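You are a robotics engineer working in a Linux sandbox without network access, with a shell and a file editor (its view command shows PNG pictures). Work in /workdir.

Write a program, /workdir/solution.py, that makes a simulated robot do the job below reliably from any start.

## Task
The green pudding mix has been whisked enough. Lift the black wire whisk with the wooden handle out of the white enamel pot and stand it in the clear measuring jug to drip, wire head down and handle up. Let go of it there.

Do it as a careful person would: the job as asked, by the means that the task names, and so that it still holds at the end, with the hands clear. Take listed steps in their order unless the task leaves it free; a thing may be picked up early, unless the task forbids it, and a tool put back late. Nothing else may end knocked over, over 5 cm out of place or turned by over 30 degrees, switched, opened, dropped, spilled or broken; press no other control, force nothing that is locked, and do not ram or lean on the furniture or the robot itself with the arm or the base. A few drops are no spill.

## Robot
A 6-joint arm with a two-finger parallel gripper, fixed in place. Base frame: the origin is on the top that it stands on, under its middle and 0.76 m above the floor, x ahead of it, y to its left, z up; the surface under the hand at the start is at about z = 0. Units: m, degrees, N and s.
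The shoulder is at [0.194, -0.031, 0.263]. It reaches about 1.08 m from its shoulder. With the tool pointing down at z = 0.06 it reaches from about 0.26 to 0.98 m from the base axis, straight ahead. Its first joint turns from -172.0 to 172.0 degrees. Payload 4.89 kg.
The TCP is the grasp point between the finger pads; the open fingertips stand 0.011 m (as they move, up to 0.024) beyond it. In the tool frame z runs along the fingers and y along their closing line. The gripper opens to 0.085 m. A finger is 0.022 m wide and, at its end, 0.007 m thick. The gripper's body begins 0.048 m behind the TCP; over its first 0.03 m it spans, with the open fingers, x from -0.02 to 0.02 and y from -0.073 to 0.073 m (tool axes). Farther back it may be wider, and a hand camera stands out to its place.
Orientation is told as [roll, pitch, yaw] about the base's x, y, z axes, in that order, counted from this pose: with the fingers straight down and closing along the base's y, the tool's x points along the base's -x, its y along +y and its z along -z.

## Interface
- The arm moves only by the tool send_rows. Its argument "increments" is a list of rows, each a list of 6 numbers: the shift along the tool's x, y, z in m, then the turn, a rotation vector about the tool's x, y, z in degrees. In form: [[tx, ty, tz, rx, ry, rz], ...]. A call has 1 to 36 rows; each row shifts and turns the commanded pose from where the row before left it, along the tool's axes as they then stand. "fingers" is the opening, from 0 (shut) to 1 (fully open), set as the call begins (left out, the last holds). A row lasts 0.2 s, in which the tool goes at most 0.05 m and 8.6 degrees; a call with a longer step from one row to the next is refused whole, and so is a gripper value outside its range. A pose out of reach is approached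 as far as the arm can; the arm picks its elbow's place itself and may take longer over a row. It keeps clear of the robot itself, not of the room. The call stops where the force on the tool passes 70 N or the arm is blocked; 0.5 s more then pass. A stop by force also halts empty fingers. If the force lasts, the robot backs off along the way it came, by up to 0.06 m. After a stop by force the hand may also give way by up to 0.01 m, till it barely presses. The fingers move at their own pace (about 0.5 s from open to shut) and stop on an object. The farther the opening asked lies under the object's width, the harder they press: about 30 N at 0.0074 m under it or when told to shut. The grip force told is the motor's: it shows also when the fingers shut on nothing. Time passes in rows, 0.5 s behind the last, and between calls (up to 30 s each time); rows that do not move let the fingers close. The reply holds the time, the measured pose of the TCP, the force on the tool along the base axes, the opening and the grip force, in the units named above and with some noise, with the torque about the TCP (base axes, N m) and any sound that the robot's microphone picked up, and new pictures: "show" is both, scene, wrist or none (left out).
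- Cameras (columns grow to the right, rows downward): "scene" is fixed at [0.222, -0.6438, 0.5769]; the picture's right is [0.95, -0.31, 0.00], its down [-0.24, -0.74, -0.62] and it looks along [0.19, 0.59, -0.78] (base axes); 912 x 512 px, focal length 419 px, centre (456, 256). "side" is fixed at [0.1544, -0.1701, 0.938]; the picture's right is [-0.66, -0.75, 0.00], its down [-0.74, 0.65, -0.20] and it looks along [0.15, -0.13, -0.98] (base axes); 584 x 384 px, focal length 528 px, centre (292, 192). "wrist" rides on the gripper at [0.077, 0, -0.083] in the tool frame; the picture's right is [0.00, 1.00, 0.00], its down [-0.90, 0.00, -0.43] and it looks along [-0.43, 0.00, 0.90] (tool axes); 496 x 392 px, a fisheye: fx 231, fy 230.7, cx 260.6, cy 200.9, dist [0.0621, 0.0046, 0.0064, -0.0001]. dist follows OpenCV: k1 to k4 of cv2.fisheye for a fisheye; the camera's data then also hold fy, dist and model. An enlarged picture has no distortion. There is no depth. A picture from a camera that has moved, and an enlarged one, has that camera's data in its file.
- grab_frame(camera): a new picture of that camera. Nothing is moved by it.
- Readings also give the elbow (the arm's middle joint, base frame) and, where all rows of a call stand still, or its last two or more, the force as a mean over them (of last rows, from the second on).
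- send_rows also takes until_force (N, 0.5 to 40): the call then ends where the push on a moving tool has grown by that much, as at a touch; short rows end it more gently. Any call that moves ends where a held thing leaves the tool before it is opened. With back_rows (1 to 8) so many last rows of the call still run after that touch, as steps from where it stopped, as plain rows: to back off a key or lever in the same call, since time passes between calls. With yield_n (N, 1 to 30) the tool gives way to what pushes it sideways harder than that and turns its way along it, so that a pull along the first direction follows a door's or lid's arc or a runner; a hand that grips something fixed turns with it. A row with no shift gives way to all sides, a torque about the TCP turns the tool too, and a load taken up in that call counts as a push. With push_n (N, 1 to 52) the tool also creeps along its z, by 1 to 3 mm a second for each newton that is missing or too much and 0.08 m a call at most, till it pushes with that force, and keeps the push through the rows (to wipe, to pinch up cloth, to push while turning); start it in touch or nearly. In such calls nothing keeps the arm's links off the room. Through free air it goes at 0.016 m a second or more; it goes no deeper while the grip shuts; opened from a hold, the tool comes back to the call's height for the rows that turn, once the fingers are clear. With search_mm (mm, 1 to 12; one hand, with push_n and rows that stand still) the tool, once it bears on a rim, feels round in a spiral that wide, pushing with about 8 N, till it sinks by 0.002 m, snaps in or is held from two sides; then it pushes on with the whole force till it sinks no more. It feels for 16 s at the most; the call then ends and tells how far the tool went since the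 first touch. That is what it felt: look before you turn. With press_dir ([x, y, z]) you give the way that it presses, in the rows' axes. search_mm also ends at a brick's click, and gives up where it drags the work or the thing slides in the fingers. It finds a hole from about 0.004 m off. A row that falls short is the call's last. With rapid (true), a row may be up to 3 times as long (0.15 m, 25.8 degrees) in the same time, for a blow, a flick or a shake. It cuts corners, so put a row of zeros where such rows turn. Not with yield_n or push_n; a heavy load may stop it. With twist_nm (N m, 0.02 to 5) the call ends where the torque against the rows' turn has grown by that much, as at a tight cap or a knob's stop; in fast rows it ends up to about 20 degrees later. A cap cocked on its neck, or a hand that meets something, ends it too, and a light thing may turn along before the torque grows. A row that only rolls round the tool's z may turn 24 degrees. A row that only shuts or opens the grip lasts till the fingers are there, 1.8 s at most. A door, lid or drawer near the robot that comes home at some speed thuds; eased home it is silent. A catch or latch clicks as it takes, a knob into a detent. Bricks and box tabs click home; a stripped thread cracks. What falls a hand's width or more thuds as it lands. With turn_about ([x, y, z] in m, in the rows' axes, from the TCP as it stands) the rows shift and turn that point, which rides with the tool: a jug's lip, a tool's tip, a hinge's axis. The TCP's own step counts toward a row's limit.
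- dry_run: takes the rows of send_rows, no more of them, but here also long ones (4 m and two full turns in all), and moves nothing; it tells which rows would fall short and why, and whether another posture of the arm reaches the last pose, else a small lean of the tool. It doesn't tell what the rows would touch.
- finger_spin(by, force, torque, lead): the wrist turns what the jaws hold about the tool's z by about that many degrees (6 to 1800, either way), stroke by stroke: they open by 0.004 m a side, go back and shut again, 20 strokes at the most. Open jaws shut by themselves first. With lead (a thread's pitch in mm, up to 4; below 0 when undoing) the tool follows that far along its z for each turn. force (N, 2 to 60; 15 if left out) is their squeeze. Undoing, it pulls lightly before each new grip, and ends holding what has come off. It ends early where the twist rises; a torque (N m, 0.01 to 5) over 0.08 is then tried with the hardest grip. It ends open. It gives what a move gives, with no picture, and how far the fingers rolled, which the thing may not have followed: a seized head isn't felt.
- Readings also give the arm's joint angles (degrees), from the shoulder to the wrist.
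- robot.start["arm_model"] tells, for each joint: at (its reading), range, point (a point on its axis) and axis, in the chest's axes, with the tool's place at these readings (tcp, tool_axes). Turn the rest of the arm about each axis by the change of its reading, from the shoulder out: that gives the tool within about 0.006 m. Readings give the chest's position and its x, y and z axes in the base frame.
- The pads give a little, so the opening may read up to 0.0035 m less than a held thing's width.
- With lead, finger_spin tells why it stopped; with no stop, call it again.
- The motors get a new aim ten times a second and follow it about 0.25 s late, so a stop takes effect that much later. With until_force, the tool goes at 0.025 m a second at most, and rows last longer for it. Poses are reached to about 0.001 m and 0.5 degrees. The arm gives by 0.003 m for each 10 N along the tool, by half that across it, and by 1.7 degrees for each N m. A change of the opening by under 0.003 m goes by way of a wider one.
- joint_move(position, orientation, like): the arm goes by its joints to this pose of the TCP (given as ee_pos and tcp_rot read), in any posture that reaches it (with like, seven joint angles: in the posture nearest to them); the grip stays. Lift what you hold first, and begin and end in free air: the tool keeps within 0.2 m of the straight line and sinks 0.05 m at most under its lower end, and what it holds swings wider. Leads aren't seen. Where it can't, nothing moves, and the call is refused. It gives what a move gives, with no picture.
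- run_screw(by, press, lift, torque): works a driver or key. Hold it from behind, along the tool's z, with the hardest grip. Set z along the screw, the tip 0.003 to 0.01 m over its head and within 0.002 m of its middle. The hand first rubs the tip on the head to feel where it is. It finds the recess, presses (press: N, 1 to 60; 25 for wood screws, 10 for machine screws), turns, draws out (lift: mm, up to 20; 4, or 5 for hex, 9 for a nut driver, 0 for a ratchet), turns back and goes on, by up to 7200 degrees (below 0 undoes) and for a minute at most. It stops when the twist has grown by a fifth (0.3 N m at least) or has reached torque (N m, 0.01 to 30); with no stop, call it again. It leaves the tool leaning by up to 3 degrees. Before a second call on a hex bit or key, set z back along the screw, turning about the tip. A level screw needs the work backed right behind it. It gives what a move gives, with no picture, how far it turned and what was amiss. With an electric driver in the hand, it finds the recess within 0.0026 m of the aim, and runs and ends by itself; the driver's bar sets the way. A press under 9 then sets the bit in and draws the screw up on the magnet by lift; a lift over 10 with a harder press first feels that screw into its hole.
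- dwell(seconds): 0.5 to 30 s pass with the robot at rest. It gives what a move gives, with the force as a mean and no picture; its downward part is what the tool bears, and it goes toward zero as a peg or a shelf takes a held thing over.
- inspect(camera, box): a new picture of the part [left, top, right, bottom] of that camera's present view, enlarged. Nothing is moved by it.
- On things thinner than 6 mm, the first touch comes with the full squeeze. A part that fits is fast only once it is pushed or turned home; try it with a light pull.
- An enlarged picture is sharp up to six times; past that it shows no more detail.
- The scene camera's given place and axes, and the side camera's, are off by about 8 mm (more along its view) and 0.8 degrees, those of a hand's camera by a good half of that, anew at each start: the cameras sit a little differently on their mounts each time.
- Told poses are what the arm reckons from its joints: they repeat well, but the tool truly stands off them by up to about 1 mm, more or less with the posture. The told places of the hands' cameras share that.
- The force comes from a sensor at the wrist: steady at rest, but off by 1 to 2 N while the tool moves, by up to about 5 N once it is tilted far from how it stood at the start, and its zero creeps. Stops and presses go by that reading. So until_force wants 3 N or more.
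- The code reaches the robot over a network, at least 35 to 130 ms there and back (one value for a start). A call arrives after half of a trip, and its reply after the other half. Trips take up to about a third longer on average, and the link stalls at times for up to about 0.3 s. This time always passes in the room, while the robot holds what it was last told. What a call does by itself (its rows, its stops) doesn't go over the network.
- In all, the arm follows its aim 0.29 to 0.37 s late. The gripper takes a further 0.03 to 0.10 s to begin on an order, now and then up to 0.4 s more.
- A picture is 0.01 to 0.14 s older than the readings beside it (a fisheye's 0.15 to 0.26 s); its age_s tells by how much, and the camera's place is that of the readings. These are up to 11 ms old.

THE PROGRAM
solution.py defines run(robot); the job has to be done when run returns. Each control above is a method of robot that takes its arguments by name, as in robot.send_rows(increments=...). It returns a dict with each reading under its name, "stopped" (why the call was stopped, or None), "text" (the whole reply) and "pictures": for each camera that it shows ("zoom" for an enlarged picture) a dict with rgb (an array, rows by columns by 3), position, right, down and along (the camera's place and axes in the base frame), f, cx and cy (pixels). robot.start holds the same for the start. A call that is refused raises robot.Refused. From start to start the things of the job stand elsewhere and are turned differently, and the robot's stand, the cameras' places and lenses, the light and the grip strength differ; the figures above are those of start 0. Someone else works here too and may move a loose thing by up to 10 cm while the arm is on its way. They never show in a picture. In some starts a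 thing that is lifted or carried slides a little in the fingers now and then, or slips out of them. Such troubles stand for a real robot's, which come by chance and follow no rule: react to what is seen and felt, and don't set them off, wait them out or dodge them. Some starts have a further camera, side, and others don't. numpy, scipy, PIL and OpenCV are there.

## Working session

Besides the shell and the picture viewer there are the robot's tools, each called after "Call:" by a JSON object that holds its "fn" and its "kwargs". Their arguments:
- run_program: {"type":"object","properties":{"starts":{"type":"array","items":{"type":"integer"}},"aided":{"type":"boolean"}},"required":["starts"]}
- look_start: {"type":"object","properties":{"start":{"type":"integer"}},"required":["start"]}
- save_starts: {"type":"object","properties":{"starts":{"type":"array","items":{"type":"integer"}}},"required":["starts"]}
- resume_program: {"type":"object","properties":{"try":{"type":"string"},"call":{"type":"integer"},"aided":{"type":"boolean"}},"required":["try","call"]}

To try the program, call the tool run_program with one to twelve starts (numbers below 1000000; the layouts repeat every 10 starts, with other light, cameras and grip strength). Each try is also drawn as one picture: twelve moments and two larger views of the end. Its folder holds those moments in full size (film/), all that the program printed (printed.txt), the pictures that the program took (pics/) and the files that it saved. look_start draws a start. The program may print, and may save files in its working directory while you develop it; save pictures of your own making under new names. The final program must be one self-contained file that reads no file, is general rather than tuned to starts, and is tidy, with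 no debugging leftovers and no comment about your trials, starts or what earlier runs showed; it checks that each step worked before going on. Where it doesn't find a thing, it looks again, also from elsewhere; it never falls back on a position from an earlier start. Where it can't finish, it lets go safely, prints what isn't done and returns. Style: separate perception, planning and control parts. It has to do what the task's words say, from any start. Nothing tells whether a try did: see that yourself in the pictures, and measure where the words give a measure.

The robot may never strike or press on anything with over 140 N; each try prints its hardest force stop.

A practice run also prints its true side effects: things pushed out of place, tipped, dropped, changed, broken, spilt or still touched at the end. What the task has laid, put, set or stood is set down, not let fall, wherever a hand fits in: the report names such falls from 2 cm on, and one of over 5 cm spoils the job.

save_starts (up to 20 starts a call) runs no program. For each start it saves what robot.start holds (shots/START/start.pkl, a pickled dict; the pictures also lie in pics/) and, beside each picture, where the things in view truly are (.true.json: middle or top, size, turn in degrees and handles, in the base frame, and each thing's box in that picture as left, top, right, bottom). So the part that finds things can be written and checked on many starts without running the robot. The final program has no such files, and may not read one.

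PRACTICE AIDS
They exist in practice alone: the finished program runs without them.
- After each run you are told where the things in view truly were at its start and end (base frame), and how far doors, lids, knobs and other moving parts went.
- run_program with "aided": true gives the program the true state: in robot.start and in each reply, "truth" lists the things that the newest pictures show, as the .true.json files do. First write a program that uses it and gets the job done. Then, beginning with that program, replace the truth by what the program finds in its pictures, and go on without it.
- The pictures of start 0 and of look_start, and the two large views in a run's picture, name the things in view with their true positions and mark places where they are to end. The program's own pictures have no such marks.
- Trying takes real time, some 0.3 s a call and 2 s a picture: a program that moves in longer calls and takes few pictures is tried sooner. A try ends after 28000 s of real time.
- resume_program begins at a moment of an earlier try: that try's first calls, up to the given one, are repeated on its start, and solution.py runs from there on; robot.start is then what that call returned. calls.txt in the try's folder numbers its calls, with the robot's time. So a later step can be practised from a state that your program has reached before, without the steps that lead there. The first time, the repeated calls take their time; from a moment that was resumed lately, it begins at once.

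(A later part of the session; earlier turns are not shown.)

```bash
cd /workdir; ls dev; wc -l dev/p*.py; cat dev/mk.sh; cat dev/p0_head.py dev/p2_plan.py
```

```text
bak1
bak2
bak3
collect.py
core0.py
data.py
e1.py
e2.py
e3.py
e4.py
e5.py
ed.py
explore1.py
explore2.py
geo.py
lib.py
lib_old.py
mk.sh
o1.txt
o2.txt
p0_head.py
p1_eyes.py
p1_head.py
p1_jug.py
p1_mount.py
p1_view.py
p1_whisk.py
p2_plan.py
p3_hand.py
p4_job.py
rep.py
sheet.py
t_cal.py
t_cal2.py
t_cal3.py
t_e1.py
t_e2.py
t_e3.py
t_f1.py
t_f2.py
t_f3.py
t_f4.py
t_g1.py
t_h0.py
t_h1.py
t_h2.py
t_h3.py
t_j5.py
t_j6.py
t_j7.py
t_j8.py
t_jug0.py
t_jug1.py
t_jug2.py
t_jug3.py
t_lag.py
t_pad0.py
t_pad1.py
t_pb.py
t_plan.py
t_plan2.py
t_r1.py
t_s1.py
t_s2.py
t_s3.py
t_sc.py
t_sight.py
t_st.py
t_st2.py
t_st3.py
t_st4.py
t_st5.py
t_st6.py
t_st7.py
t_tr.py
t_w1.py
t_w2.py
t_w3.py
t_w4.py
t_wood0.py
t_wood1.py
tail_dev.py
v.png
wires.pkl
x_drop.py
x_dry.py
x_head.py
  149 dev/p0_head.py
   25 dev/p1_eyes.py
   87 dev/p1_head.py
  108 dev/p1_jug.py
   30 dev/p1_mount.py
   80 dev/p1_view.py
  192 dev/p1_whisk.py
  389 dev/p2_plan.py
   77 dev/p3_hand.py
  300 dev/p4_job.py
 1437 total
cd /workdir/dev
cat p0_head.py p1_view.py p1_mount.py p1_whisk.py p1_head.py p1_jug.py p1_eyes.py p2_plan.py p3_hand.py p4_job.py > lib.py
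cp lib.py ../solution.py
if [ "$1" = dev ]; then cat tail_dev.py $2 >> ../solution.py; fi
"""Lift the whisk out of the pot and stand it, head down, in the measuring jug.

Perception fits shape models of the wooden handle and of the clear jug to the pictures.
Planning picks grasps and paths that the arm can reach with room to spare.
Control runs them and checks each step by sight and touch.
Units are metres and degrees, in the base frame unless told otherwise.
"""
from collections import namedtuple
from contextlib import suppress
from functools import cached_property
from itertools import chain, product

import cv2
import numpy as np
from scipy import interpolate, ndimage, optimize
from scipy.spatial.transform import Rotation

# ---------------------------------------------------------------------------------------
# Shapes and geometry
# ---------------------------------------------------------------------------------------

WHISK_LENGTH = 0.302
HANDLE_LENGTH = 0.125
HANDLE_RADIUS = 0.012
HANDLE_END_RADIUS = 0.010
HEAD_RADIUS = 0.032
HEAD_FROM_TIP = 0.055            # where the wire head is widest
WIRE_LOOPS = 0.0001 * np.array([  # points on each: two offsets from the axis, distance from the butt
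    [(-12, -98, 1410), (-32, -229, 2010), (-38, -283, 2510), (-29, -196, 2782), (-2, -6, 2868),
     (15, 162, 2766), (24, 228, 2510), (21, 198, 2010), (7, 108, 1410)],
    [(26, -97, 1410), (75, -247, 2010), (94, -296, 2510), (71, -207, 2809), (13, -15, 2929),
     (-55, 212, 2807), (-84, 296, 2510), (-69, 241, 2010), (-26, 100, 1410)],
    [(80, 34, 1410), (165, 36, 2010), (196, -23, 2510), (141, -63, 2776), (-8, 0, 2917),
     (-195, 25, 2810), (-268, 31, 2510), (-241, 26, 2010), (-103, 18, 1410)],
    [(86, -13, 1410), (198, -17, 2010), (246, -17, 2510), (187, -22, 2810), (-22, 7, 2935),
     (-219, 93, 2810), (-243, 150, 2510), (-180, 184, 2010), (-86, 66, 1410)],
    [(89, -74, 1410), (231, -44, 2010), (304, -1, 2560), (245, 68, 2883), (-12, 21, 2985),
     (-217, -44, 2819), (-273, -101, 2510), (-238, -160, 2010), (-101, -59, 1410)]])

JUG_HEIGHT = 0.145
JUG_FLOOR = 0.004
JUG_RIM_RADIUS = 0.0595
JUG_BASE_RADIUS = 0.0495
JUG_SPOUT_REACH = 0.071
JUG_HANDLE_REACH = 0.105
JUG_HANDLE_WIDTH = 0.021

POT_RADIUS = 0.105
POT_HEIGHT = 0.092

FULL_OPENING = 0.085
GRASP_OPENING = 0.052
PAD_REACH = 0.024                # of the shut fingers, beyond the TCP
PALM_DEPTH = 0.048               # behind it

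UP = np.array([0.0, 0.0, 1.0])
TOOL_DOWN = np.diag([-1.0, 1.0, -1.0])


def unit(v):
    v = np.asarray(v, float)
    return v / np.maximum(np.linalg.norm(v, axis=-1, keepdims=True), 1e-12)


def heading(degrees):
    return np.array([np.cos(np.radians(degrees)), np.sin(np.radians(degrees)), 0.0])


def bearing(v):
    return np.degrees(np.arctan2(v[1], v[0]))


def wrap(degrees):
    return (degrees + 180.0) % 360.0 - 180.0


def turn(axis, degrees):
    return Rotation.from_rotvec(unit(axis) * np.radians(degrees)).as_matrix()


def angle_between(a, b):
    return np.degrees(np.arccos(np.clip(unit(a) @ unit(b), -1.0, 1.0)))


def at_height(point, z):
    return np.array([point[0], point[1], z])


def flat_distance(a, b):
    return np.hypot(a[0] - b[0], a[1] - b[1])


class Pose(namedtuple("Pose", "p R")):
    """Place of the TCP and the tool's axes as columns."""

    def shifted(self, by):
        return Pose(self.p + by, self.R)

    def raised_to(self, z):
        return self.shifted(max(z - self.p[2], 0.0) * UP)

    def backed_off(self, distance):
        return self.shifted(-distance * self.R[:, 2])

    def point(self, in_tool):
        return self.p + self.R @ in_tool

    def turn_to(self, other):
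        """Rotation vector, in degrees about this pose's own axes, that leads to the other."""
        return Rotation.from_matrix(self.R.T @ other.R).as_rotvec(degrees=True)


class Whisk(namedtuple("Whisk", "butt axis")):
    """The free end of the handle and the unit vector from the head towards it."""

    def along(self, distance):
        return self.butt - distance * self.axis

    @property
    def head(self):
        return self.along(WHISK_LENGTH - HEAD_FROM_TIP)

    @property
    def tip(self):
        return self.along(WHISK_LENGTH)

    @property
    def elevation(self):
        return 90.0 - angle_between(self.axis, UP)

    @property
    def slant(self):
        """For a whisk in the tool frame: the angle between it and the fingers."""
        return angle_between(self.axis, -UP)

    @property
    def hovering(self):
        """How far it is above resting, with head or butt, on the counter or a vessel's floor."""
        return np.minimum(self.head[..., 2] - HEAD_RADIUS - 0.025 * np.maximum(self.axis[..., 2], 0.0),
                          self.butt[..., 2] - HANDLE_RADIUS)

    def seen_from(self, pose):
        return Whisk(pose.R.T @ (self.butt - pose.p), pose.R.T @ self.axis)

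    def carried_by(self, pose):
        return Whisk(pose.point(self.butt), pose.R @ self.axis)


Jug = namedtuple("Jug", "centre spout")      # middle of the foot, bearing of the spout


# ---------------------------------------------------------------------------------------
# Planning
# ---------------------------------------------------------------------------------------

Scene = namedtuple("Scene", "pot jug", defaults=(None, None))    # where they stand, if known

STAND_LOW = np.array([-0.135, -0.225, 0.0])  # the robot's own plate and camera pole
STAND_HIGH = np.array([0.160, 0.150, 0.102])
POLE = np.array([-0.085, -0.175, 0.0])
POLE_RADIUS = 0.03
CAMERA_IN_TOOL = np.array([0.077, 0.0, -0.083])
CAMERA_AXIS = np.array([-0.43, 0.0, 0.90])
PAD_CORNERS = np.array([(x, side * y, z) for x, side in product((-0.011, 0.011), (-1, 1))
                        for y, z in ((HANDLE_RADIUS + 0.007, PAD_REACH), (GRASP_OPENING / 2 + 0.007, 0.021))])

EASY_LOW = np.array([-360, -40, 12, -360, 15, -360])     # joint angles that keep the elbow over
EASY_HIGH = np.array([360, 360, 360, 360, 165, 360])     # the stand, and arm and wrist bent

CLUTTER_HEIGHT = 0.21                        # cartons and bottles on the counter
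TRAVEL_HEIGHT = 0.32
VIEW_HEIGHT = 0.42                           # of the hand camera
ENTRY_HEIGHT = JUG_HEIGHT + 0.03             # of the whisk's tip
CARRY_HEIGHT = ENTRY_HEIGHT + HEAD_FROM_TIP  # of its head
APPROACH = 0.09
RETREAT = 0.11
JUG_SLANT = 66.0                             # the most with which the whisk can be stood upright
REST_LEAN = 16.0                             # nearly touches the rim of the jug


class Arm:
    """Kinematics of the arm in its elbow-up posture, and its room to move."""

    def __init__(self, start):
        model = start["arm_model"]
        points = np.delete(np.array(model["point"]), 2, axis=0)
        axes = unit(np.delete(np.array(model["axis"]), 2, axis=0))
        across = axes[1]
        self.low, self.high = np.delete(np.array(model["range"]), 2, axis=0).T
        self.shoulder = points[0] + UP * start["chest position"][2]
        self.upper = np.linalg.norm(np.cross(points[2] - points[1], across))
        self.fore = np.linalg.norm(np.cross(points[3] - points[2], across))
        self.side = (points[5] - points[0]) @ across
        self.wrist = abs((points[5] - points[4]) @ axes[4])
        self.tool = (np.array(model["tcp"]) - points[4]) @ axes[5]

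    def solve(self, poses):
        """Joint angles (NaN out of reach) and the points and axes of the links."""
        p = np.array([pose.p for pose in poses])
        R = np.array([pose.R for pose in poses])
        z = R[:, :, 2]
        wrist = p - self.tool * z
        rel = wrist - self.shoulder
        with np.errstate(invalid="ignore"):
            pan = (np.arctan2(rel[:, 1], rel[:, 0])
                   - np.arcsin(self.side / np.hypot(rel[:, 0], rel[:, 1])))
            ahead = np.stack([np.cos(pan), np.sin(pan), 0 * pan], axis=1)
            across = np.cross(UP, ahead)
            out = unit(np.cross(z, across))
            pitch = np.arctan2(-out[:, 2], np.sum(out * ahead, axis=1))
            fore_end = rel - self.wrist * out - self.side * across
            r, h = np.sum(fore_end * ahead, axis=1), fore_end[:, 2]
            bend = np.arccos((r * r + h * h - self.upper ** 2 - self.fore ** 2)
                             / (2 * self.upper * self.fore))
        lift = np.arctan2(r, h) - np.arctan2(self.fore * np.sin(bend),
                                             self.upper + self.fore * np.cos(bend))
        swing = np.arccos(np.clip(np.sum(z * across, axis=1), -1, 1))
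        roll = np.arctan2(-np.sum(R[:, :, 1] * out, axis=1), -np.sum(R[:, :, 0] * out, axis=1))
        q = np.degrees(np.stack([pan, lift, bend, lift + bend - pitch, swing, -roll], axis=1))
        q[:, 0] = wrap(q[:, 0])
        elbow = self.upper * (ahead * np.sin(lift)[:, None] + UP * np.cos(lift)[:, None])
        links = dict(p=p, R=R, wrist=wrist, out=out, across=across,
                     elbow=self.shoulder + elbow, fore_end=self.shoulder + fore_end)
        return q, links

    def angles(self, pose):
        return self.solve([pose])[0][0]

    def orientation(self, q):
        return (turn(UP, q[0]) @ turn([0, 1, 0], q[1] + q[2] - q[3])
                @ turn([-1, 0, 0], q[4] - 90.0) @ turn(-UP, q[5]) @ TOOL_DOWN)

    def rate(self, poses, scene, held=None, leaving=False):
        """Cost of a path: 0 with ample room, infinite where it cannot be followed.

        When the arm is leaving the first pose, the path only has to be no tighter than that.
        """
        q, links = self.solve(poses)
        if np.isnan(q).any() or np.abs(np.diff(q, axis=0)).max(initial=0.0) > 90.0:
            return np.inf
        slack = np.minimum(q - np.maximum(self.low, EASY_LOW), np.minimum(self.high, EASY_HIGH) - q)
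        body, surroundings, lowest = self._room(links, scene, held)
        room = np.column_stack([(slack - 2.0) / 12.0, body / 0.05, surroundings / 0.03])
        if (room < (np.minimum(room[0] - 0.01, 0.0) if leaving else 0.0)).any():
            return np.inf
        tightness = np.clip(1.0 - room.min(axis=0), 0.0, 1.0) ** 2
        return (0.75 * tightness[:6].sum() + 3.0 * tightness[6:].sum()
                + max(0.0, CLUTTER_HEIGHT + 0.02 - lowest) / 0.03)

    def _room(self, links, scene, held):
        """Each pose's gap to the robot itself and to the surroundings; the wrist's lowest point."""
        p, R, wrist, out = links["p"], links["R"], links["wrist"], links["out"]
        across, elbow, fore_end = links["across"], links["elbow"], links["fore_end"]
        housings = [(fore_end + t * across, 0.047) for t in (-0.02, 0.05)]
        housings += [(wrist - t * out, 0.047) for t in (0.125, 0.06, 0.0)]
        housings += [(wrist + t * R[:, :, 2], 0.045) for t in (-0.025, 0.05, 0.09)]
        hand = [(p + R @ np.array(centre), radius) for centre, radius in (
            ((0, 0, -0.12), 0.062), ((0, 0, -0.08), 0.04), (CAMERA_IN_TOOL, 0.035),
            ((0, 0.04, -0.05), 0.025), ((0, -0.04, -0.05), 0.025),
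            ((0, GRASP_OPENING / 2, 0), 0.008), ((0, -GRASP_OPENING / 2, 0), 0.008))]
        load = [] if held is None else [(p + R @ held.head, HEAD_RADIUS + 0.01),
                                        (p + R @ held.along(0.15), 0.02)]
        foot, offset = self.shoulder * [1, 1, 0], self.side * across
        pole = (POLE, POLE + 1.5 * UP, POLE_RADIUS)
        trunk = [(foot, self.shoulder + 0.02 * UP, 0.066), pole,
                 (self.shoulder, self.shoulder + 1.15 * offset, 0.066),
                 (self.shoulder + offset, elbow + offset, 0.055)]
        upper = [(self.shoulder + offset + t * (elbow - self.shoulder), 0.062)
                 for t in (0.0, 0.3, 0.6, 1.0)] + [(elbow, 0.062)]
        body = np.min([gap_to_rods(housings + hand + load, trunk), gap_to_rods(upper, [pole]),
                       gap_to_rods(hand + load, [(elbow, fore_end, 0.042)])], axis=0)

        centres, radii = stack_balls(housings + hand)
        beside = np.maximum(np.maximum(STAND_LOW - centres, centres - STAND_HIGH), 0.0)
        gaps = [centres[..., 2], np.linalg.norm(beside, axis=-1)]
        if scene.pot is not None:
            gaps.append(gap_to_drum(centres, scene.pot, POT_RADIUS, POT_HEIGHT))
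        if scene.jug is not None:
            foot, spout = scene.jug.centre, heading(scene.jug.spout)
            wall = np.interp(centres[..., 2], (0.0, JUG_HEIGHT), (JUG_BASE_RADIUS, JUG_RIM_RADIUS))
            gaps += [gap_to_drum(centres, foot, wall, JUG_HEIGHT),
                     gap_to_drum(centres, foot + (JUG_SPOUT_REACH - 0.025) * spout, 0.025, JUG_HEIGHT),
                     gap_to_drum(centres, foot - (JUG_HANDLE_REACH - 0.025) * spout, 0.025, JUG_HEIGHT)]
        lowest = min(centre[:, 2].min() - radius for centre, radius in housings[:5])
        return body, (np.min(gaps, axis=0) - radii).min(axis=0), lowest


def stack_balls(balls):
    return np.array([centre for centre, _ in balls]), np.array([[radius] for _, radius in balls])


def gap_to_rods(balls, rods):
    centres, radii = stack_balls(balls)
    gaps = []
    for a, b, radius in rods:
        t = np.sum((centres - a) * (b - a), axis=-1) / np.sum((b - a) ** 2, axis=-1)
        nearest = a + np.clip(t, 0.0, 1.0)[..., None] * (b - a)
        gaps.append((np.linalg.norm(centres - nearest, axis=-1) - radii - radius).min(axis=0))
    return np.min(gaps, axis=0)


def gap_to_drum(points, centre, radius, height):
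    beside = np.hypot(points[..., 0] - centre[0], points[..., 1] - centre[1]) - radius
    return np.hypot(np.maximum(beside, 0.0), np.maximum(points[..., 2] - height, 0.0))


def straight(a, b, pivot=np.zeros(3), steps=8):
    """Poses from a to b along which the pivot, a point of the tool, goes in a straight line."""
    rotation = a.turn_to(b)
    path = []
    for t in np.linspace(0.0, 1.0, steps + 1):
        R = a.R @ Rotation.from_rotvec(t * rotation, degrees=True).as_matrix()
        path.append(Pose((1 - t) * a.point(pivot) + t * b.point(pivot) - R @ pivot, R))
    return path


def swept(arm, a, b, bow, pivot=np.zeros(3), steps=16):
    """Poses from a to b, turning as the joints allow.

    With bow 0 the pivot goes in a straight line, with bow 1 in an arc round the robot.
    """
    qa, qb = arm.solve([a, b])[0]
    if np.isnan(qa).any() or np.isnan(qb).any():
        return straight(a, b, pivot, steps)
    first, last = a.point(pivot) - arm.shoulder, b.point(pivot) - arm.shoulder
    path = []
    for t in np.linspace(0.0, 1.0, steps + 1):
        line = (1 - t) * first + t * last
        radius = (1 - t) * np.hypot(*first[:2]) + t * np.hypot(*last[:2])
        arc = at_height(radius * heading((1 - t) * bearing(first) + t * bearing(last)), line[2])
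        R = arm.orientation((1 - t) * qa + t * qb)
        path.append(Pose(arm.shoulder + (1 - bow) * line + bow * arc - R @ pivot, R))
    return path


def cheapest(options):
    """The (cost, plan) of least cost; the plan is None if none is feasible."""
    cost, plan = min(options, key=lambda option: option[0], default=(np.inf, None))
    return (cost, plan) if np.isfinite(cost) else (np.inf, None)


def plan_rise(arm, here, height):
    """The empty hand's way up, with a swing round the robot if the elbow would get wedged."""
    low, options = here.raised_to(height - 0.09), []
    for swing in (0, 8, -8, 16, -16):
        R = turn(UP, swing)
        aside = Pose(arm.shoulder + R @ (low.p - arm.shoulder), R @ low.R)
        path = [here] + straight(low, aside, steps=2) + [aside.raised_to(height)]
        options.append((arm.rate(path, Scene(), leaving=True) + arm.rate(path[-1:], Scene())
                        + abs(swing) / 16.0, path))
    return cheapest(options)[1] or options[0][1]


def plan_travel(arm, a, b, scene, held=None):
    """A level way between two poses in free air."""
    pivot = np.zeros(3) if held is None else held.head
    options = []
    for bow in (0.0, 0.5, 1.0, 1.5):
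        path = swept(arm, a, b, bow, pivot)
        options.append((arm.rate(path, scene, held, leaving=True) + 0.3 * bow, path))
        if options[-1][0] < 0.3 * bow + 0.15:
            break
    return cheapest(options)


def looking_down(yaw):
    return turn(UP, yaw) @ TOOL_DOWN


def best_reached(arm, here, options, scene, held, tries):
    """Of (cost, goal, plan), the plan that is cheapest with the way to its goal, and that way."""
    ways = []
    for cost, goal, plan in sorted(options, key=lambda option: option[0])[:tries]:
        if cost < cheapest(ways)[0]:
            extra, way = plan_travel(arm, here, goal, scene, held)
            ways.append((cost + extra, (plan, way)))
    return cheapest(ways)[1] or (None, None)


def plan_view(arm, here, target, height, scene, held=None, yaw=None):
    """A way to hold the hand camera over a target that neither fingers nor load then hide."""
    options = []
    for choice, aside, across in product(range(-180, 180, 15), (0.02, 0.09, 0.15, -0.06),
                                         (0.0,) if held is None else (0.13, -0.13)):
        R = looking_down(choice)
        camera = at_height(target - aside * heading(choice) + across * R[:, 1], height)
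        goal = Pose(camera - R @ CAMERA_IN_TOOL, R)
        wanted = arm.angles(here)[5] - arm.angles(goal)[5] if yaw is None else wrap(choice - yaw)
        cost = arm.rate([goal], scene, held) + abs(wanted) / 200.0 + max(3.0 * aside, -15.0 * aside)
        if np.isfinite(cost):
            options.append((cost, goal, None))
    return best_reached(arm, here, options, scene, held, 12)[1]


def plan_sidestep(arm, here, scene):
    """A short level move across the hand camera's view."""
    across = unit(at_height(here.R[:, 1], 0.0))
    paths = [[here, here.shifted(step * across)] for step in (0.07, -0.07)]
    return cheapest([(arm.rate(path, scene, leaving=True) + 0.1 * np.linalg.norm(path[1].p), path)
                     for path in paths])[1]


def off_counter(pose):
    """The pose, raised if need be so that the pads stay clear of the counter."""
    return pose.raised_to(0.003 - (PAD_CORNERS @ pose.R[2]).min())


def grasp_pose(whisk, slant, roll, from_butt):
    """The fingers at slant to the handle, the camera facing the head; None if they cannot close."""
    over = turn(whisk.axis, roll) @ unit(UP - whisk.axis * whisk.axis[2])
    sine, cosine = np.sin(np.radians(slant)), np.cos(np.radians(slant))
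    z = -cosine * whisk.axis - sine * over
    x = -sine * whisk.axis + cosine * over
    room = PALM_DEPTH - 0.011 - HANDLE_RADIUS * sine
    grasp = Pose(whisk.along(min(from_butt, room / max(cosine, 0.1))), np.column_stack([x, np.cross(z, x), z]))
    raised = off_counter(grasp)
    return raised if raised.p[2] < grasp.p[2] + 0.018 else None


def holding(held, head, yaw, lean):
    """The pose that puts the held whisk's head there, its handle leaning towards yaw."""
    R = looking_down(yaw)
    wanted = UP * np.cos(np.radians(lean)) + heading(yaw) * np.sin(np.radians(lean))
    now = R @ held.axis
    R = turn(np.cross(now, wanted), angle_between(now, wanted)) @ R
    return Pose(head - R @ held.head, R)


def carrying_lean(held):
    """The lean of the whisk that leaves the tool upright, or nearly so."""
    return min(held.slant, JUG_SLANT)


def plan_lift(arm, here, held, scene):
    """Up off its support, then turned head down with the head kept over the same spot."""
    whisk = held.carried_by(here)
    clear = here.shifted(0.03 * UP)
    options = []
    for swing, head_height in product((0, 15, -15, 30, -30, 60, -60), (0.26, CARRY_HEIGHT)):
        top = holding(held, at_height(whisk.head, head_height), bearing(whisk.axis) + swing,
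                      carrying_lean(held))
        path = [here] + straight(clear, top, held.head)
        cost = arm.rate(path, scene, leaving=True) + abs(swing) / 60.0 + 8.0 * (0.26 - head_height)
        options.append((cost, path))
        if options[-1][0] < 0.2:
            break
    return cheapest(options)


def plan_grasp(arm, whisk, scene):
    """The grasp that suits the approach and the lift best.

    A small slant keeps the head in the hand camera's view and the tool nearly upright at the jug.
    """
    options = []
    for slant, roll, from_butt in product((26, 31, 36, 43, 50, 57, 64, 75, 85, 95, 105),
                                          (0, 12, -12, 25, -25, 40, -40), (0.06, 0.025, 0.09)):
        grasp = grasp_pose(whisk, slant, roll, from_butt)
        tilt = np.inf if grasp is None else angle_between(grasp.R[:, 2], -UP)
        if tilt < 48.0:
            cost = ((slant - 26) / 15.0 + abs(roll) / 60.0 + max(0.0, tilt - 35.0) / 15.0
                    + 25.0 * abs(from_butt - 0.06))
            way_in = straight(grasp.backed_off(APPROACH), grasp, steps=3)
            options.append((cost + arm.rate(way_in, scene), grasp))
    options = sorted((option for option in options if np.isfinite(option[0])), key=lambda o: o[0])
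    return cheapest([(cost + 0.5 * plan_lift(arm, grasp, whisk.seen_from(grasp), scene)[0], grasp)
                     for cost, grasp in options[:10]])[1]


def plan_put_back(arm, here, held, home, scene):
    """A pose in which the whisk leans on the pot's rim as it first did, and the way to above it."""
    options = []
    for swing in (0, 20, -20, 40, -40, 60, -60):
        head = scene.pot + turn(UP, swing) @ (home.head - scene.pot)
        resting = holding(held, head, bearing(home.axis) + swing, 90.0 - home.elevation)
        above = resting.shifted(0.14 * UP)
        cost = arm.rate([above, resting.shifted(0.02 * UP)], scene) + abs(swing) / 30.0
        options.append((cost, above, resting))
    return best_reached(arm, here, options, scene, held, len(options))


class Placing(namedtuple("Placing", "yaw lean_to first_lean stand_off")):
    """The hand's yaw at the jug and the bearing for the handle to lean in.

    The whisk arrives with first_lean and by stand_off beside the jug, so as not to hide it.
    """

    def beside(self, held, jug):
        head = at_height(jug.centre + self.stand_off, CARRY_HEIGHT + 0.01)
        return holding(held, head, self.yaw, self.first_lean)

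    def upright(self, held, jug, tip_height):
        return holding(held, at_height(jug.centre, tip_height + HEAD_FROM_TIP), self.yaw, 0.0)

    def leaned(self, held, upright, lean=REST_LEAN):
        R = turn(np.cross(UP, heading(self.lean_to)), lean) @ upright.R
        return Pose(upright.point(held.head) - R @ held.head, R)

    def stages(self, held, jug):
        poses = [self.upright(held, jug, z) for z in (ENTRY_HEIGHT, 0.08, 0.0)]
        resting = self.leaned(held, poses[-1])
        return poses + [resting, resting.backed_off(RETREAT)]


def view_angle(pose, point):
    """How far from the middle of the hand camera's picture a point lies."""
    return angle_between(pose.R @ CAMERA_AXIS, point - pose.point(CAMERA_IN_TOOL))


def plan_placing(arm, here, held, scene):
    """How to stand the whisk in the jug, and the way to the pose beside it.

    The handle best leans away from the hand, and onto neither the spout nor the jug's handle.
    """
    if held.slant > JUG_SLANT:
        return None, None
    jug, roll, head = scene.jug, arm.angles(here)[5], held.carried_by(here).head
    options = []
    for yaw in range(-180, 180, 15):
        endings = []
        for aside in (0, 40, -40, 75, -75):
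            from_spout = abs(wrap(yaw + aside - jug.spout))
            cost = abs(aside) / 60.0 + 0.8 * (from_spout < 45.0) + 0.3 * (from_spout > 140.0)
            stages = Placing(yaw, yaw + aside, 0.0, 0.0).stages(held, jug)
            endings.append((cost + arm.rate(stages, scene), yaw + aside))
        ending_cost, lean_to = cheapest(endings)
        if lean_to is None:
            continue
        for share, side in product((1.0, 0.5), (90, -90, 130, -130, 180)):
            placing = Placing(yaw, lean_to, share * carrying_lean(held), 0.11 * heading(yaw + side))
            beside = placing.beside(held, jug)
            way_in = straight(beside, placing.upright(held, jug, ENTRY_HEIGHT), held.head, steps=3)
            cost = (arm.rate(way_in, scene, held) + abs(arm.angles(beside)[5] - roll) / 150.0
                    + max(0.0, view_angle(beside, at_height(jug.centre, JUG_HEIGHT)) - 32.0) / 10.0
                    + 2.0 * flat_distance(head, beside.point(held.head)) + 0.4 * (side == 180))
            if np.isfinite(cost):
                options.append((ending_cost + cost, beside, placing))
    return best_reached(arm, here, options, scene, held, 40)
```

```bash
cd /workdir; cat dev/p3_hand.py dev/p4_job.py
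```

```text
# ---------------------------------------------------------------------------------------
# Control
# ---------------------------------------------------------------------------------------

ATTEMPTS = 7
MAX_ROWS = 36
ROW_TIME = 0.2


class Setback(Exception):
    """A step did not work out; the job is taken up again from what is seen then."""


class Hand:
    """Moves the tool along paths of poses and keeps the latest readings."""

    def __init__(self, robot):
        self.robot = robot
        self.reading = robot.start
        self.aim = self.pose

    @property
    def pose(self):
        R = Rotation.from_euler("xyz", self.reading["tcp_rot"], degrees=True).as_matrix()
        return Pose(np.array(self.reading["ee_pos"], float), R @ TOOL_DOWN)

    @property
    def gap(self):
        return self.reading["finger_gap"]

    def move(self, path, speed=0.2, until_force=None):
        """Follow the poses; tell whether the last one was reached without a stop."""
        options = {} if until_force is None else {"until_force": until_force}
        for poses in self._timed([self.aim] + list(path), speed, eased=until_force is None):
            rows = [[*map(float, a.R.T @ (b.p - a.p)), *map(float, a.turn_to(b))]
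                    for a, b in zip([self.aim] + poses, poses)]
            self.reading = self.robot.send_rows(increments=rows, **options)
            self.aim, pose = poses[-1], self.pose
            missed = max(np.linalg.norm(pose.p - self.aim.p) / 0.004,
                         np.linalg.norm(pose.turn_to(self.aim)) / 1.5)
            if self.reading["stopped"] or missed > 1.0:
                self.aim = pose
            if self.reading["stopped"] or missed > 2.5:
                return False
        return True

    def set_fingers(self, gap):
        self.reading = self.robot.send_rows(increments=[[0.0] * 6] * 3, fingers=gap / FULL_OPENING)

    def open_to(self, gap):
        if self.gap < gap - 0.004:
            self.set_fingers(gap)

    def rest(self, seconds):
        self.reading = self.robot.dwell(seconds=seconds)

    @staticmethod
    def _timed(path, speed, eased):
        """The path cut into rows, as one list of poses for each call."""
        shift, twist = speed * ROW_TIME, min(7.0, 200.0 * speed * ROW_TIME)
        lengths = [max(np.linalg.norm(b.p - a.p) / shift, np.linalg.norm(a.turn_to(b)) / twist, 1e-6)
                   for a, b in zip(path, path[1:])]
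        marks = np.r_[0.0, np.cumsum(lengths)]
        calls = int(marks[-1] // (MAX_ROWS - 4)) + 1
        share = marks[-1] / calls
        ramp = [0.25, 0.5, 0.75] if eased else []
        rates = ramp + [1.0] * max(int(np.ceil(share - 2 * sum(ramp))), 0 if eased else 1) + ramp[::-1]
        for call in range(calls):
            poses = []
            for mark in share * (call + np.cumsum(rates) / sum(rates)):
                i = min(np.searchsorted(marks, mark, side="right") - 1, len(lengths) - 1)
                t, a, b = (mark - marks[i]) / lengths[i], path[i], path[i + 1]
                R = a.R @ Rotation.from_rotvec(t * a.turn_to(b), degrees=True).as_matrix()
                poses.append(Pose(a.p + t * (b.p - a.p), R))
            yield poses


def stands_in(whisk, jug):
    return (whisk.elevation > 45.0 and whisk.hovering < 0.04
            and flat_distance(whisk.head, jug.centre) < JUG_RIM_RADIUS)


def settled_in(jug, lean_to):
    """The whisk at rest in the jug: its head against one wall, its neck on the rim opposite."""
    head = at_height(jug.centre + (HEAD_RADIUS - JUG_BASE_RADIUS) * heading(lean_to), HEAD_FROM_TIP)
    neck = at_height(jug.centre + (JUG_RIM_RADIUS - 0.02) * heading(lean_to), JUG_HEIGHT + 0.008)
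    axis = unit(neck - head)
    return Whisk(head + (WHISK_LENGTH - HEAD_FROM_TIP) * axis, axis)


class Job:
    """The steps of the job, and what is known of the things between them."""

    def __init__(self, robot):
        self.hand, self.eyes, self.arm = Hand(robot), Eyes(robot), Arm(robot.start)
        overview = View(robot.start["pictures"]["scene"])
        self.open_spaces = [0.4 * heading(bearing(place)) for place in
                            (overview.on_plane(overview.centre, 0.0), self.hand.pose.p)]
        self.jug = None
        self.whisk = None            # where it was last seen at rest or let go
        self.home = None             # where it lay in the pot when it was first taken
        self.held = None             # in the tool frame, while it is in the fingers

    @property
    def pot(self):
        whisk = self.home or self.whisk
        return whisk and at_height(whisk.along(0.75 * WHISK_LENGTH), 0.0)

    @property
    def scene(self):
        return Scene(self.pot, self.jug)

    def attempt(self):
        """One go at the job from whatever state things are in."""
        self.rise()
        if self.held is None:
            self.find_whisk()
            self.find_jug()
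            if stands_in(self.whisk, self.jug):
                return
            self.approach_whisk()
            self.pick_up()
        placing = self.bring_to_jug()
        self.lower_into_jug(placing)
        self.lean(placing)
        self.let_go()
        self.check_result(placing)
        self.rise()

    # Moving

    def go(self, path, speed, until_force=None):
        if path is None:
            raise Setback("there is no free way for the arm")
        arrived = self.hand.move(path, speed, until_force)
        self.check_grip()
        if not arrived:
            raise Setback("the hand was stopped on its way")

    def check_grip(self):
        if self.held is not None and abs(self.hand.gap - 2 * HANDLE_RADIUS) > 0.007:
            self.whisk, self.held = self.held.carried_by(self.hand.pose), None
            raise Setback("the whisk is not in the fingers")

    def rise(self):
        """Up until the hand and its load clear what stands on the counter."""
        here = self.hand.aim
        if self.held is None:
            self.hand.open_to(GRASP_OPENING)
            path = plan_rise(self.arm, here, TRAVEL_HEIGHT + self.headroom)
        else:
            path = [here.raised_to(here.p[2] + CARRY_HEIGHT - here.point(self.held.head)[2])]
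        if np.linalg.norm(path[-1].p - here.p) > 0.005:
            self.hand.move(path, 0.1)
        self.check_grip()
        if self.held is None:
            self.hand.open_to(FULL_OPENING)

    @property
    def headroom(self):
        """Extra height for the empty hand while the whisk may be standing upright."""
        return 0.0 if self.whisk is None else float(np.clip(self.whisk.butt[2] - 0.18, 0.0, 0.1))

    def look_down_on(self, place, yaw=None, speed=0.2):
        """Bring the hand camera over a place; tell whether the arm gets there."""
        self.rise()
        height = VIEW_HEIGHT + (self.headroom if self.held is None else 0.13)
        path = plan_view(self.arm, self.hand.aim, place, height, self.scene, self.held, yaw)
        if path is not None:
            self.go(path, speed)
        return path is not None

    # Looking

    def wrist_view(self):
        """Taken at rest, since a picture is older than the readings beside it."""
        self.hand.rest(0.5)
        self.check_grip()
        return self.eyes.wrist_view(self.hand.pose, self.hand.gap)

    def lookouts(self):
        """The views of all cameras, from here and then from one vantage point after another."""
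        yield [self.wrist_view()] + self.eyes.fixed_views()
        known = [self.pot, self.jug and self.jug.centre]
        for place in [place for place in known if place is not None] + self.open_spaces:
            for aside in (120, -120):
                if self.look_down_on(place, bearing(place) + aside, 0.1):
                    yield [self.wrist_view()] + self.eyes.fixed_views()

    def survey(self, view, expected):
        """The resting whisk as the view from here and one from a step aside show it, or None."""
        self.go(plan_sidestep(self.arm, self.hand.aim, self.scene), 0.1)
        return survey_whisk([view, self.wrist_view()], expected)

    def find_whisk(self):
        ruled_out = []
        for views in self.lookouts():
            rough = sight_whisk(views, ruled_out)
            if rough is None:
                continue
            self.whisk = rough
            if self.look_down_on(rough.along(0.1), bearing(rough.axis)):
                seen = self.survey(self.wrist_view(), rough)
                if seen is not None:
                    self.whisk = seen
                    return
            ruled_out.append(rough.butt)
        raise Setback("the whisk is not to be seen")

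    def look_at_whisk(self):
        """Measure the resting whisk again; the view is returned for further use."""
        view = self.wrist_view()
        seen = track_whisk(view, self.whisk)
        if seen is None:
            raise Setback("the whisk is no longer where it was")
        self.whisk = seen
        return view

    def find_jug(self):
        ruled_out = [(self.pot, POT_RADIUS)]
        for views in chain([self.eyes.first_views], self.lookouts()):
            rough = sight_jug(views, self.pot, 0.7, 0.15, ruled_out)
            if rough is None:
                continue
            if self.look_down_on(rough):
                view = self.wrist_view()
                centre = locate_jug(view, rough)
                if centre is not None:
                    self.jug = Jug(centre, spout_bearing(view, centre))
                    return
            ruled_out.append((rough, 0.05))
        raise Setback("the jug is not to be seen")

    def jug_has_moved(self, view):
        """Check the jug's place in passing, and keep it up to date."""
        expected, tolerance = self.jug.centre, 0.012
        centre = locate_jug(view, expected, measured=True)
        if centre is None:
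            centre, tolerance = sight_jug(self.eyes.fixed_views(), expected, 0.13, 0.25), 0.03
        moved = centre is not None and flat_distance(centre, expected) > tolerance
        if moved:
            self.jug = self.jug._replace(centre=centre)
        return moved

    def look_at_load(self):
        """Measure how the whisk sits in the fingers; the view is returned for further use."""
        view = self.wrist_view()
        self.held = held_whisk(view, self.hand.pose, self.held) or self.held
        return view

    # Taking the whisk

    def grasp(self):
        grasp = plan_grasp(self.arm, self.whisk, self.scene)
        if grasp is None:
            raise Setback("the arm cannot get at the handle")
        return grasp

    def approach_whisk(self):
        """Go to a hand's width from the handle, and see that nothing has been moved meanwhile."""
        ready = self.grasp().backed_off(APPROACH)
        above = ready.raised_to(0.24 + self.headroom)
        way = plan_travel(self.arm, self.hand.aim, above, self.scene)[1]
        self.go(way and way + [ready], 0.15)
        if self.jug_has_moved(self.look_at_whisk()):
            raise Setback("the jug has been moved")

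    def pick_up(self):
        grasp, expected = self.grasp(), self.whisk
        self.hand.set_fingers(GRASP_OPENING)
        self.go([grasp.backed_off(APPROACH - 0.02)], 0.08)
        self.go([grasp], 0.025, until_force=5.0)
        self.look_at_whisk()
        correction = self.whisk.along(0.04) - expected.along(0.04)
        self.go([off_counter(grasp.shifted(correction))], 0.025, until_force=5.0)
        self.hand.set_fingers(0.0)
        self.home, self.held = self.home or self.whisk, self.whisk.seen_from(self.hand.aim)
        self.check_grip()
        self.go(plan_lift(self.arm, self.hand.aim, self.held, self.scene)[1], 0.1)
        if self.held.slant < JUG_SLANT:
            self.look_at_load()

    def put_back(self):
        """Lay the whisk in the pot as it first lay, and let go."""
        resting, way = plan_put_back(self.arm, self.hand.aim, self.held, self.home, self.scene)
        self.go(way, 0.1)
        self.hand.move([resting], 0.025, until_force=3.0)
        self.let_go()

    # Standing it in the jug

    def bring_to_jug(self):
        """Carry the whisk to where the jug shows beside it, and measure both there."""
        for _ in range(4):
            placing, way = plan_placing(self.arm, self.hand.aim, self.held, self.scene)
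            if placing is None:
                self.put_back()
                raise Setback("the grip did not suit the jug, so the whisk is back in the pot")
            self.go(way, 0.13)
            view, expected = self.look_at_load(), self.jug.centre
            centre = locate_jug(view, expected, measured=True)
            if centre is None:
                self.find_jug()
            elif flat_distance(centre, expected) > 0.015:
                self.jug = Jug(centre, spout_bearing(view, centre))
            else:
                self.jug = self.jug._replace(centre=centre)
                return placing
        raise Setback("the jug does not stay put")

    def lower_into_jug(self, placing):
        """Down the middle of the jug until the tip touches its floor, then just off it."""
        def upright(tip_height):
            return straight(self.hand.aim, placing.upright(self.held, self.jug, tip_height), self.held.head)

        def check():
            if self.jug_has_moved(self.look_at_load()):
                raise Setback("the jug has been moved")

        self.go(upright(ENTRY_HEIGHT), 0.08)
        check()
        self.go(upright(ENTRY_HEIGHT), 0.05)
        self.go(upright(0.05), 0.025, until_force=4.0)
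        check()
        self.go(upright(0.03), 0.025, until_force=4.0)
        untouched = self.hand.move(upright(-0.015), 0.012, until_force=3.0)
        self.check_grip()
        check()
        if untouched or abs(self.held.carried_by(self.hand.pose).tip[2] - JUG_FLOOR) > 0.015:
            raise Setback("the whisk did not come to rest on the floor of the jug")
        self.go([self.hand.aim.shifted(0.002 * UP)], 0.03)

    def lean(self, placing):
        """Tilt the whisk about its head towards the rim, where it will come to rest."""
        here = self.hand.aim
        self.hand.move(straight(here, placing.leaned(self.held, here), self.held.head), 0.025, until_force=4.0)
        self.check_grip()

    def let_go(self):
        self.whisk, self.held = self.held.carried_by(self.hand.pose), None
        self.hand.set_fingers(0.04)
        self.hand.set_fingers(FULL_OPENING)
        self.hand.move([self.hand.aim.backed_off(RETREAT)], 0.06)

    def check_result(self, placing):
        view = self.wrist_view()
        self.jug_has_moved(view)
        seen = self.survey(view, settled_in(self.jug, placing.lean_to))
        if seen is None or not stands_in(seen, self.jug):
            raise Setback("the whisk is not seen standing in the jug")

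    def give_up(self):
        """Set a held whisk down, in the pot if that can be done, and take the hand away."""
        with suppress(Setback):
            self.rise()
            if self.held is not None:
                self.put_back()
        if self.held is not None:
            self.hand.move([self.hand.aim.shifted(-0.3 * UP)], 0.025, until_force=3.0)
            self.let_go()
        self.rise()


def run(robot):
    job = Job(robot)
    for _ in range(ATTEMPTS):
        try:
            job.attempt()
            print("Done: the whisk stands in the jug, head down, and the hand is clear.")
            return
        except (Setback, robot.Refused) as trouble:
            print(f"Setback: {trouble}.")
    with suppress(robot.Refused):
        job.give_up()
    print("Not done: the whisk has not been stood in the jug.")
```

```bash
cd /workdir; cat dev/x_dry.py; cat runs/020_start415/printed.txt | head -80; cat dev/tail_dev.py
```

```text
def run(robot):
    import pickle
    hand = Hand(robot)
    arm = Arm(pickle.load(open("/workdir/runs/018_start415/00_start.pkl", "rb"))) if False else None
    here = hand.pose
    def dry(path):
        rows = [[*map(float, a.R.T @ (b.p - a.p)), *map(float, a.turn_to(b))] for a, b in zip([here] + path, path)]
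        return robot.dry_run(increments=rows)["text"]
    out = []
    for dy in (0.0, -0.05, -0.1, 0.04):
      for dz in (-0.2, -0.15, -0.1, -0.05, 0.0, 0.05, 0.1, 0.15):
        path = [here.shifted(np.array([0.06, 0, 0]))] + [here.shifted(np.array([0.06 - 0.006 * k, dy, dz])) for k in range(30)]
        text = dry(path)
        first = int(text.split("row ")[1].split(",")[0].split(" ")[0]) if "short" in text else None
        out.append((dy, dz, first and tuple(path[first - 1]), text[-170:]))
        print(dy, dz, first and path[first - 1].p.round(3), text[text.find("("):][:60])
    pickle.dump(out, open("probe.pkl", "wb"))
0.0 -0.2 [ 0.117 -0.344  0.244] (row 15: the arm would meet the robot's body; short by 0.006
0.0 -0.15 [ 0.123 -0.344  0.294] (row 14: the arm would meet the robot's body; short by 0.005
0.0 -0.1 [ 0.129 -0.344  0.344] (row 13: the arm would meet the robot's body; short by 0.003
0.0 -0.05 [ 0.129 -0.344  0.394] (row 13: the arm would meet the robot's body; short by 0.005
0.0 0.0 [ 0.129 -0.344  0.444] (row 13: the arm would meet the robot's body; short by 0.005
0.0 0.05 [ 0.129 -0.344  0.494] (row 13: the arm would meet the robot's body; short by 0.005
0.0 0.1 [ 0.123 -0.344  0.544] (row 14: the arm would meet the robot's body; short by 0.006
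0.0 0.15 [ 0.195 -0.344  0.594] (row 2: the arm would meet the robot's body; short by 0.006 
-0.05 -0.2 [ 0.063 -0.394  0.244] (row 24: the arm would meet the robot's body; short by 0.005
-0.05 -0.15 [ 0.063 -0.394  0.294] (row 24: the arm would meet the robot's body; short by 0.005
-0.05 -0.1 [ 0.063 -0.394  0.344] (row 24: the arm would meet the robot's body; short by 0.005
-0.05 -0.05 [ 0.063 -0.394  0.394] (row 24: the arm would meet the robot's body; short by 0.005
-0.05 0.0 [ 0.063 -0.394  0.444] (row 24: the arm would meet the robot's body; short by 0.005
-0.05 0.05 [ 0.063 -0.394  0.494] (row 24: the arm would meet the robot's body; short by 0.006
-0.05 0.1 [ 0.063 -0.394  0.544] (row 24: the arm would meet the robot's body; short by 0.007
-0.05 0.15 [ 0.141 -0.394  0.594] (row 11: the arm would meet the robot's body; short by 0.008
-0.1 -0.2 [ 0.039 -0.444  0.244] (row 28: the arm would meet the robot's body; short by 0.008
-0.1 -0.15 [ 0.039 -0.444  0.294] (row 28: the arm would meet the robot's body; short by 0.008
-0.1 -0.1 [ 0.039 -0.444  0.344] (row 28: the arm would meet the robot's body; short by 0.008
-0.1 -0.05 [ 0.039 -0.444  0.394] (row 28: the arm would meet the robot's body; short by 0.008
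-0.1 0.0 [ 0.039 -0.444  0.444] (row 28: the arm would meet the robot's body; short by 0.008
-0.1 0.05 [ 0.039 -0.444  0.494] (row 28: the arm would meet the robot's body; short by 0.008
-0.1 0.1 [ 0.045 -0.444  0.544] (row 27: the arm would meet the robot's body; short by 0.003
-0.1 0.15 [ 0.045 -0.444  0.594] (row 27: the arm would meet the robot's body; short by 0.004
0.04 -0.2 [ 0.159 -0.304  0.244] (row 8: the arm would meet the robot's body; short by 0.008 
0.04 -0.15 [ 0.165 -0.304  0.294] (row 7: the arm would meet the robot's body; short by 0.004 
0.04 -0.1 [ 0.165 -0.304  0.344] (row 7: the arm would meet the robot's body; short by 0.005 
0.04 -0.05 [ 0.165 -0.304  0.394] (row 7: the arm would meet the robot's body; short by 0.005 
0.04 0.0 [ 0.165 -0.304  0.444] (row 7: the arm would meet the robot's body; short by 0.005 
0.04 0.05 [ 0.165 -0.304  0.494] (row 7: the arm would meet the robot's body; short by 0.005 
0.04 0.1 [ 0.165 -0.304  0.544] (row 7: the arm would meet the robot's body; short by 0.003 
0.04 0.15 [ 0.195 -0.304  0.594] (row 2: the arm would meet the robot's body; short by 0.024 


import pickle, sys, traceback, time
class Spy:
    def __init__(self, robot):
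        self.r = robot; self.Refused = robot.Refused; self.start = robot.start; self.known = {}; self.n = 0
        self.log = open('dev.log', 'w'); self.job = None; self.note(robot.start, 'start')
    def say(self, *a): print(*a, file=self.log, flush=True)
    def where(self):
        names = [f.name for f in traceback.extract_stack() if f.name in ('find_whisk','find_jug','approach_whisk','pick_up','bring_to_jug','lower_into_jug','check_result','lean','let_go','give_up','rise','put_back')]
        return names[0] if names else 'attempt'
    def note(self, r, tag):
        seen = [t['name'] for t in r.get('truth') or []]
        for t in r.get('truth') or []: self.known[t['name']] = t
        j = self.job
        state = j and dict(pose=tuple(j.hand.pose), gap=j.hand.gap, offset=j.eyes.offset, held=j.held and tuple(j.held), whisk=j.whisk and tuple(j.whisk), jug=j.jug and tuple(j.jug))
        pickle.dump(dict(r, known=dict(self.known), seen=seen, tag=tag, state=state), open(f'{self.n:02d}_{tag}.pkl', 'wb')); self.n += 1
    def grab_frame(self, camera):
        r = self.r.grab_frame(camera=camera); self.note(r, f'{self.where()}_{camera}'); return r
    def inspect(self, **k):
        r = self.r.inspect(**k); self.note(r, f'{self.where()}_zoom'); return r
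    def dwell(self, **k): return self.r.dwell(**k)
    def send_rows(self, **k):
        r = HOOK(self, k) if HOOK else self.r.send_rows(**k)
        sound = [l for l in r['text'].split('\n') if 'sound' in l or 'heard' in l]
        self.say('  move', self.where(), len(k['increments']), 't', r['time'], r['ee_pos'], 'F', r['wrist_force'], 'gap', r['finger_gap'], r['stopped'] or '', sound or '')
        return r
HOOK = None
plain_run = run; fit0 = fit_handle
def run(robot):
    spy = Spy(robot); g = globals(); init = Job.__init__
    def new_init(self, r): init(self, r); spy.job = self
    Job.__init__ = new_init
    def mm(v): return (1e3 * np.asarray(v)).round(1).tolist()
    def werr(w):
        t = spy.known.get('whisk')
        return None if w is None else ('elev %.1f' % w.elevation, t and mm(w.along(0.15) - t['centre']), t and (t['centre'], t['yaw'], t['tilt']))
    def jerr(c):
        t = spy.known.get('jug')
        return None if c is None else (c[:2].round(3).tolist(), t and mm((c - t['top'])[:2]))
    def wrap_fn(owner, name, show):
        f = owner[name] if isinstance(owner, dict) else getattr(owner, name)
        def h(*a, **k):
            t = time.process_time(); out = f(*a, **k); spy.say(f'{spy.n - 1:02d}', name, '%.1fs' % (time.process_time() - t), show(out, *a)); return out
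        owner.__setitem__(name, h) if isinstance(owner, dict) else setattr(owner, name, h)
    wrap_fn(g, 'survey_whisk', lambda o, *a: (werr(o), 'agree %.2f' % (o and fit0(a[0], o, (0.0015,), True)[1] or 0)))
    wrap_fn(g, 'track_whisk', lambda o, *a: (werr(o), 'agree %.2f' % (o and fit0([a[0]], o, (0.0015,), True)[1] or 0)))
    wrap_fn(g, 'held_whisk', lambda o, v, pose, held: o and (mm(o.butt), 'slant %.1f' % angle_between(o.axis, -UP), 'tip', mm(o.tip), werr(o.carried_by(pose))[:2]))
    wrap_fn(g, 'fit_load', lambda o, *a: 'clarity %.2f' % o[1])
    wrap_fn(g, 'sight_whisk', lambda o, *a: werr(o))
    wrap_fn(g, 'sight_jug', lambda o, *a: jerr(o))
    wrap_fn(g, 'locate_jug', lambda o, *a: jerr(o))
    wrap_fn(g, 'mount_offset', lambda o, *a: mm(o))
    wrap_fn(g, 'plan_placing', lambda o, *a: o and o[0])
    def say(*a, **k):
        if 'file' not in k: spy.say('PRINT', *a)
        sys.modules['builtins'].print(*a, **k)
    g['print'] = say
    plain_run(spy)
```

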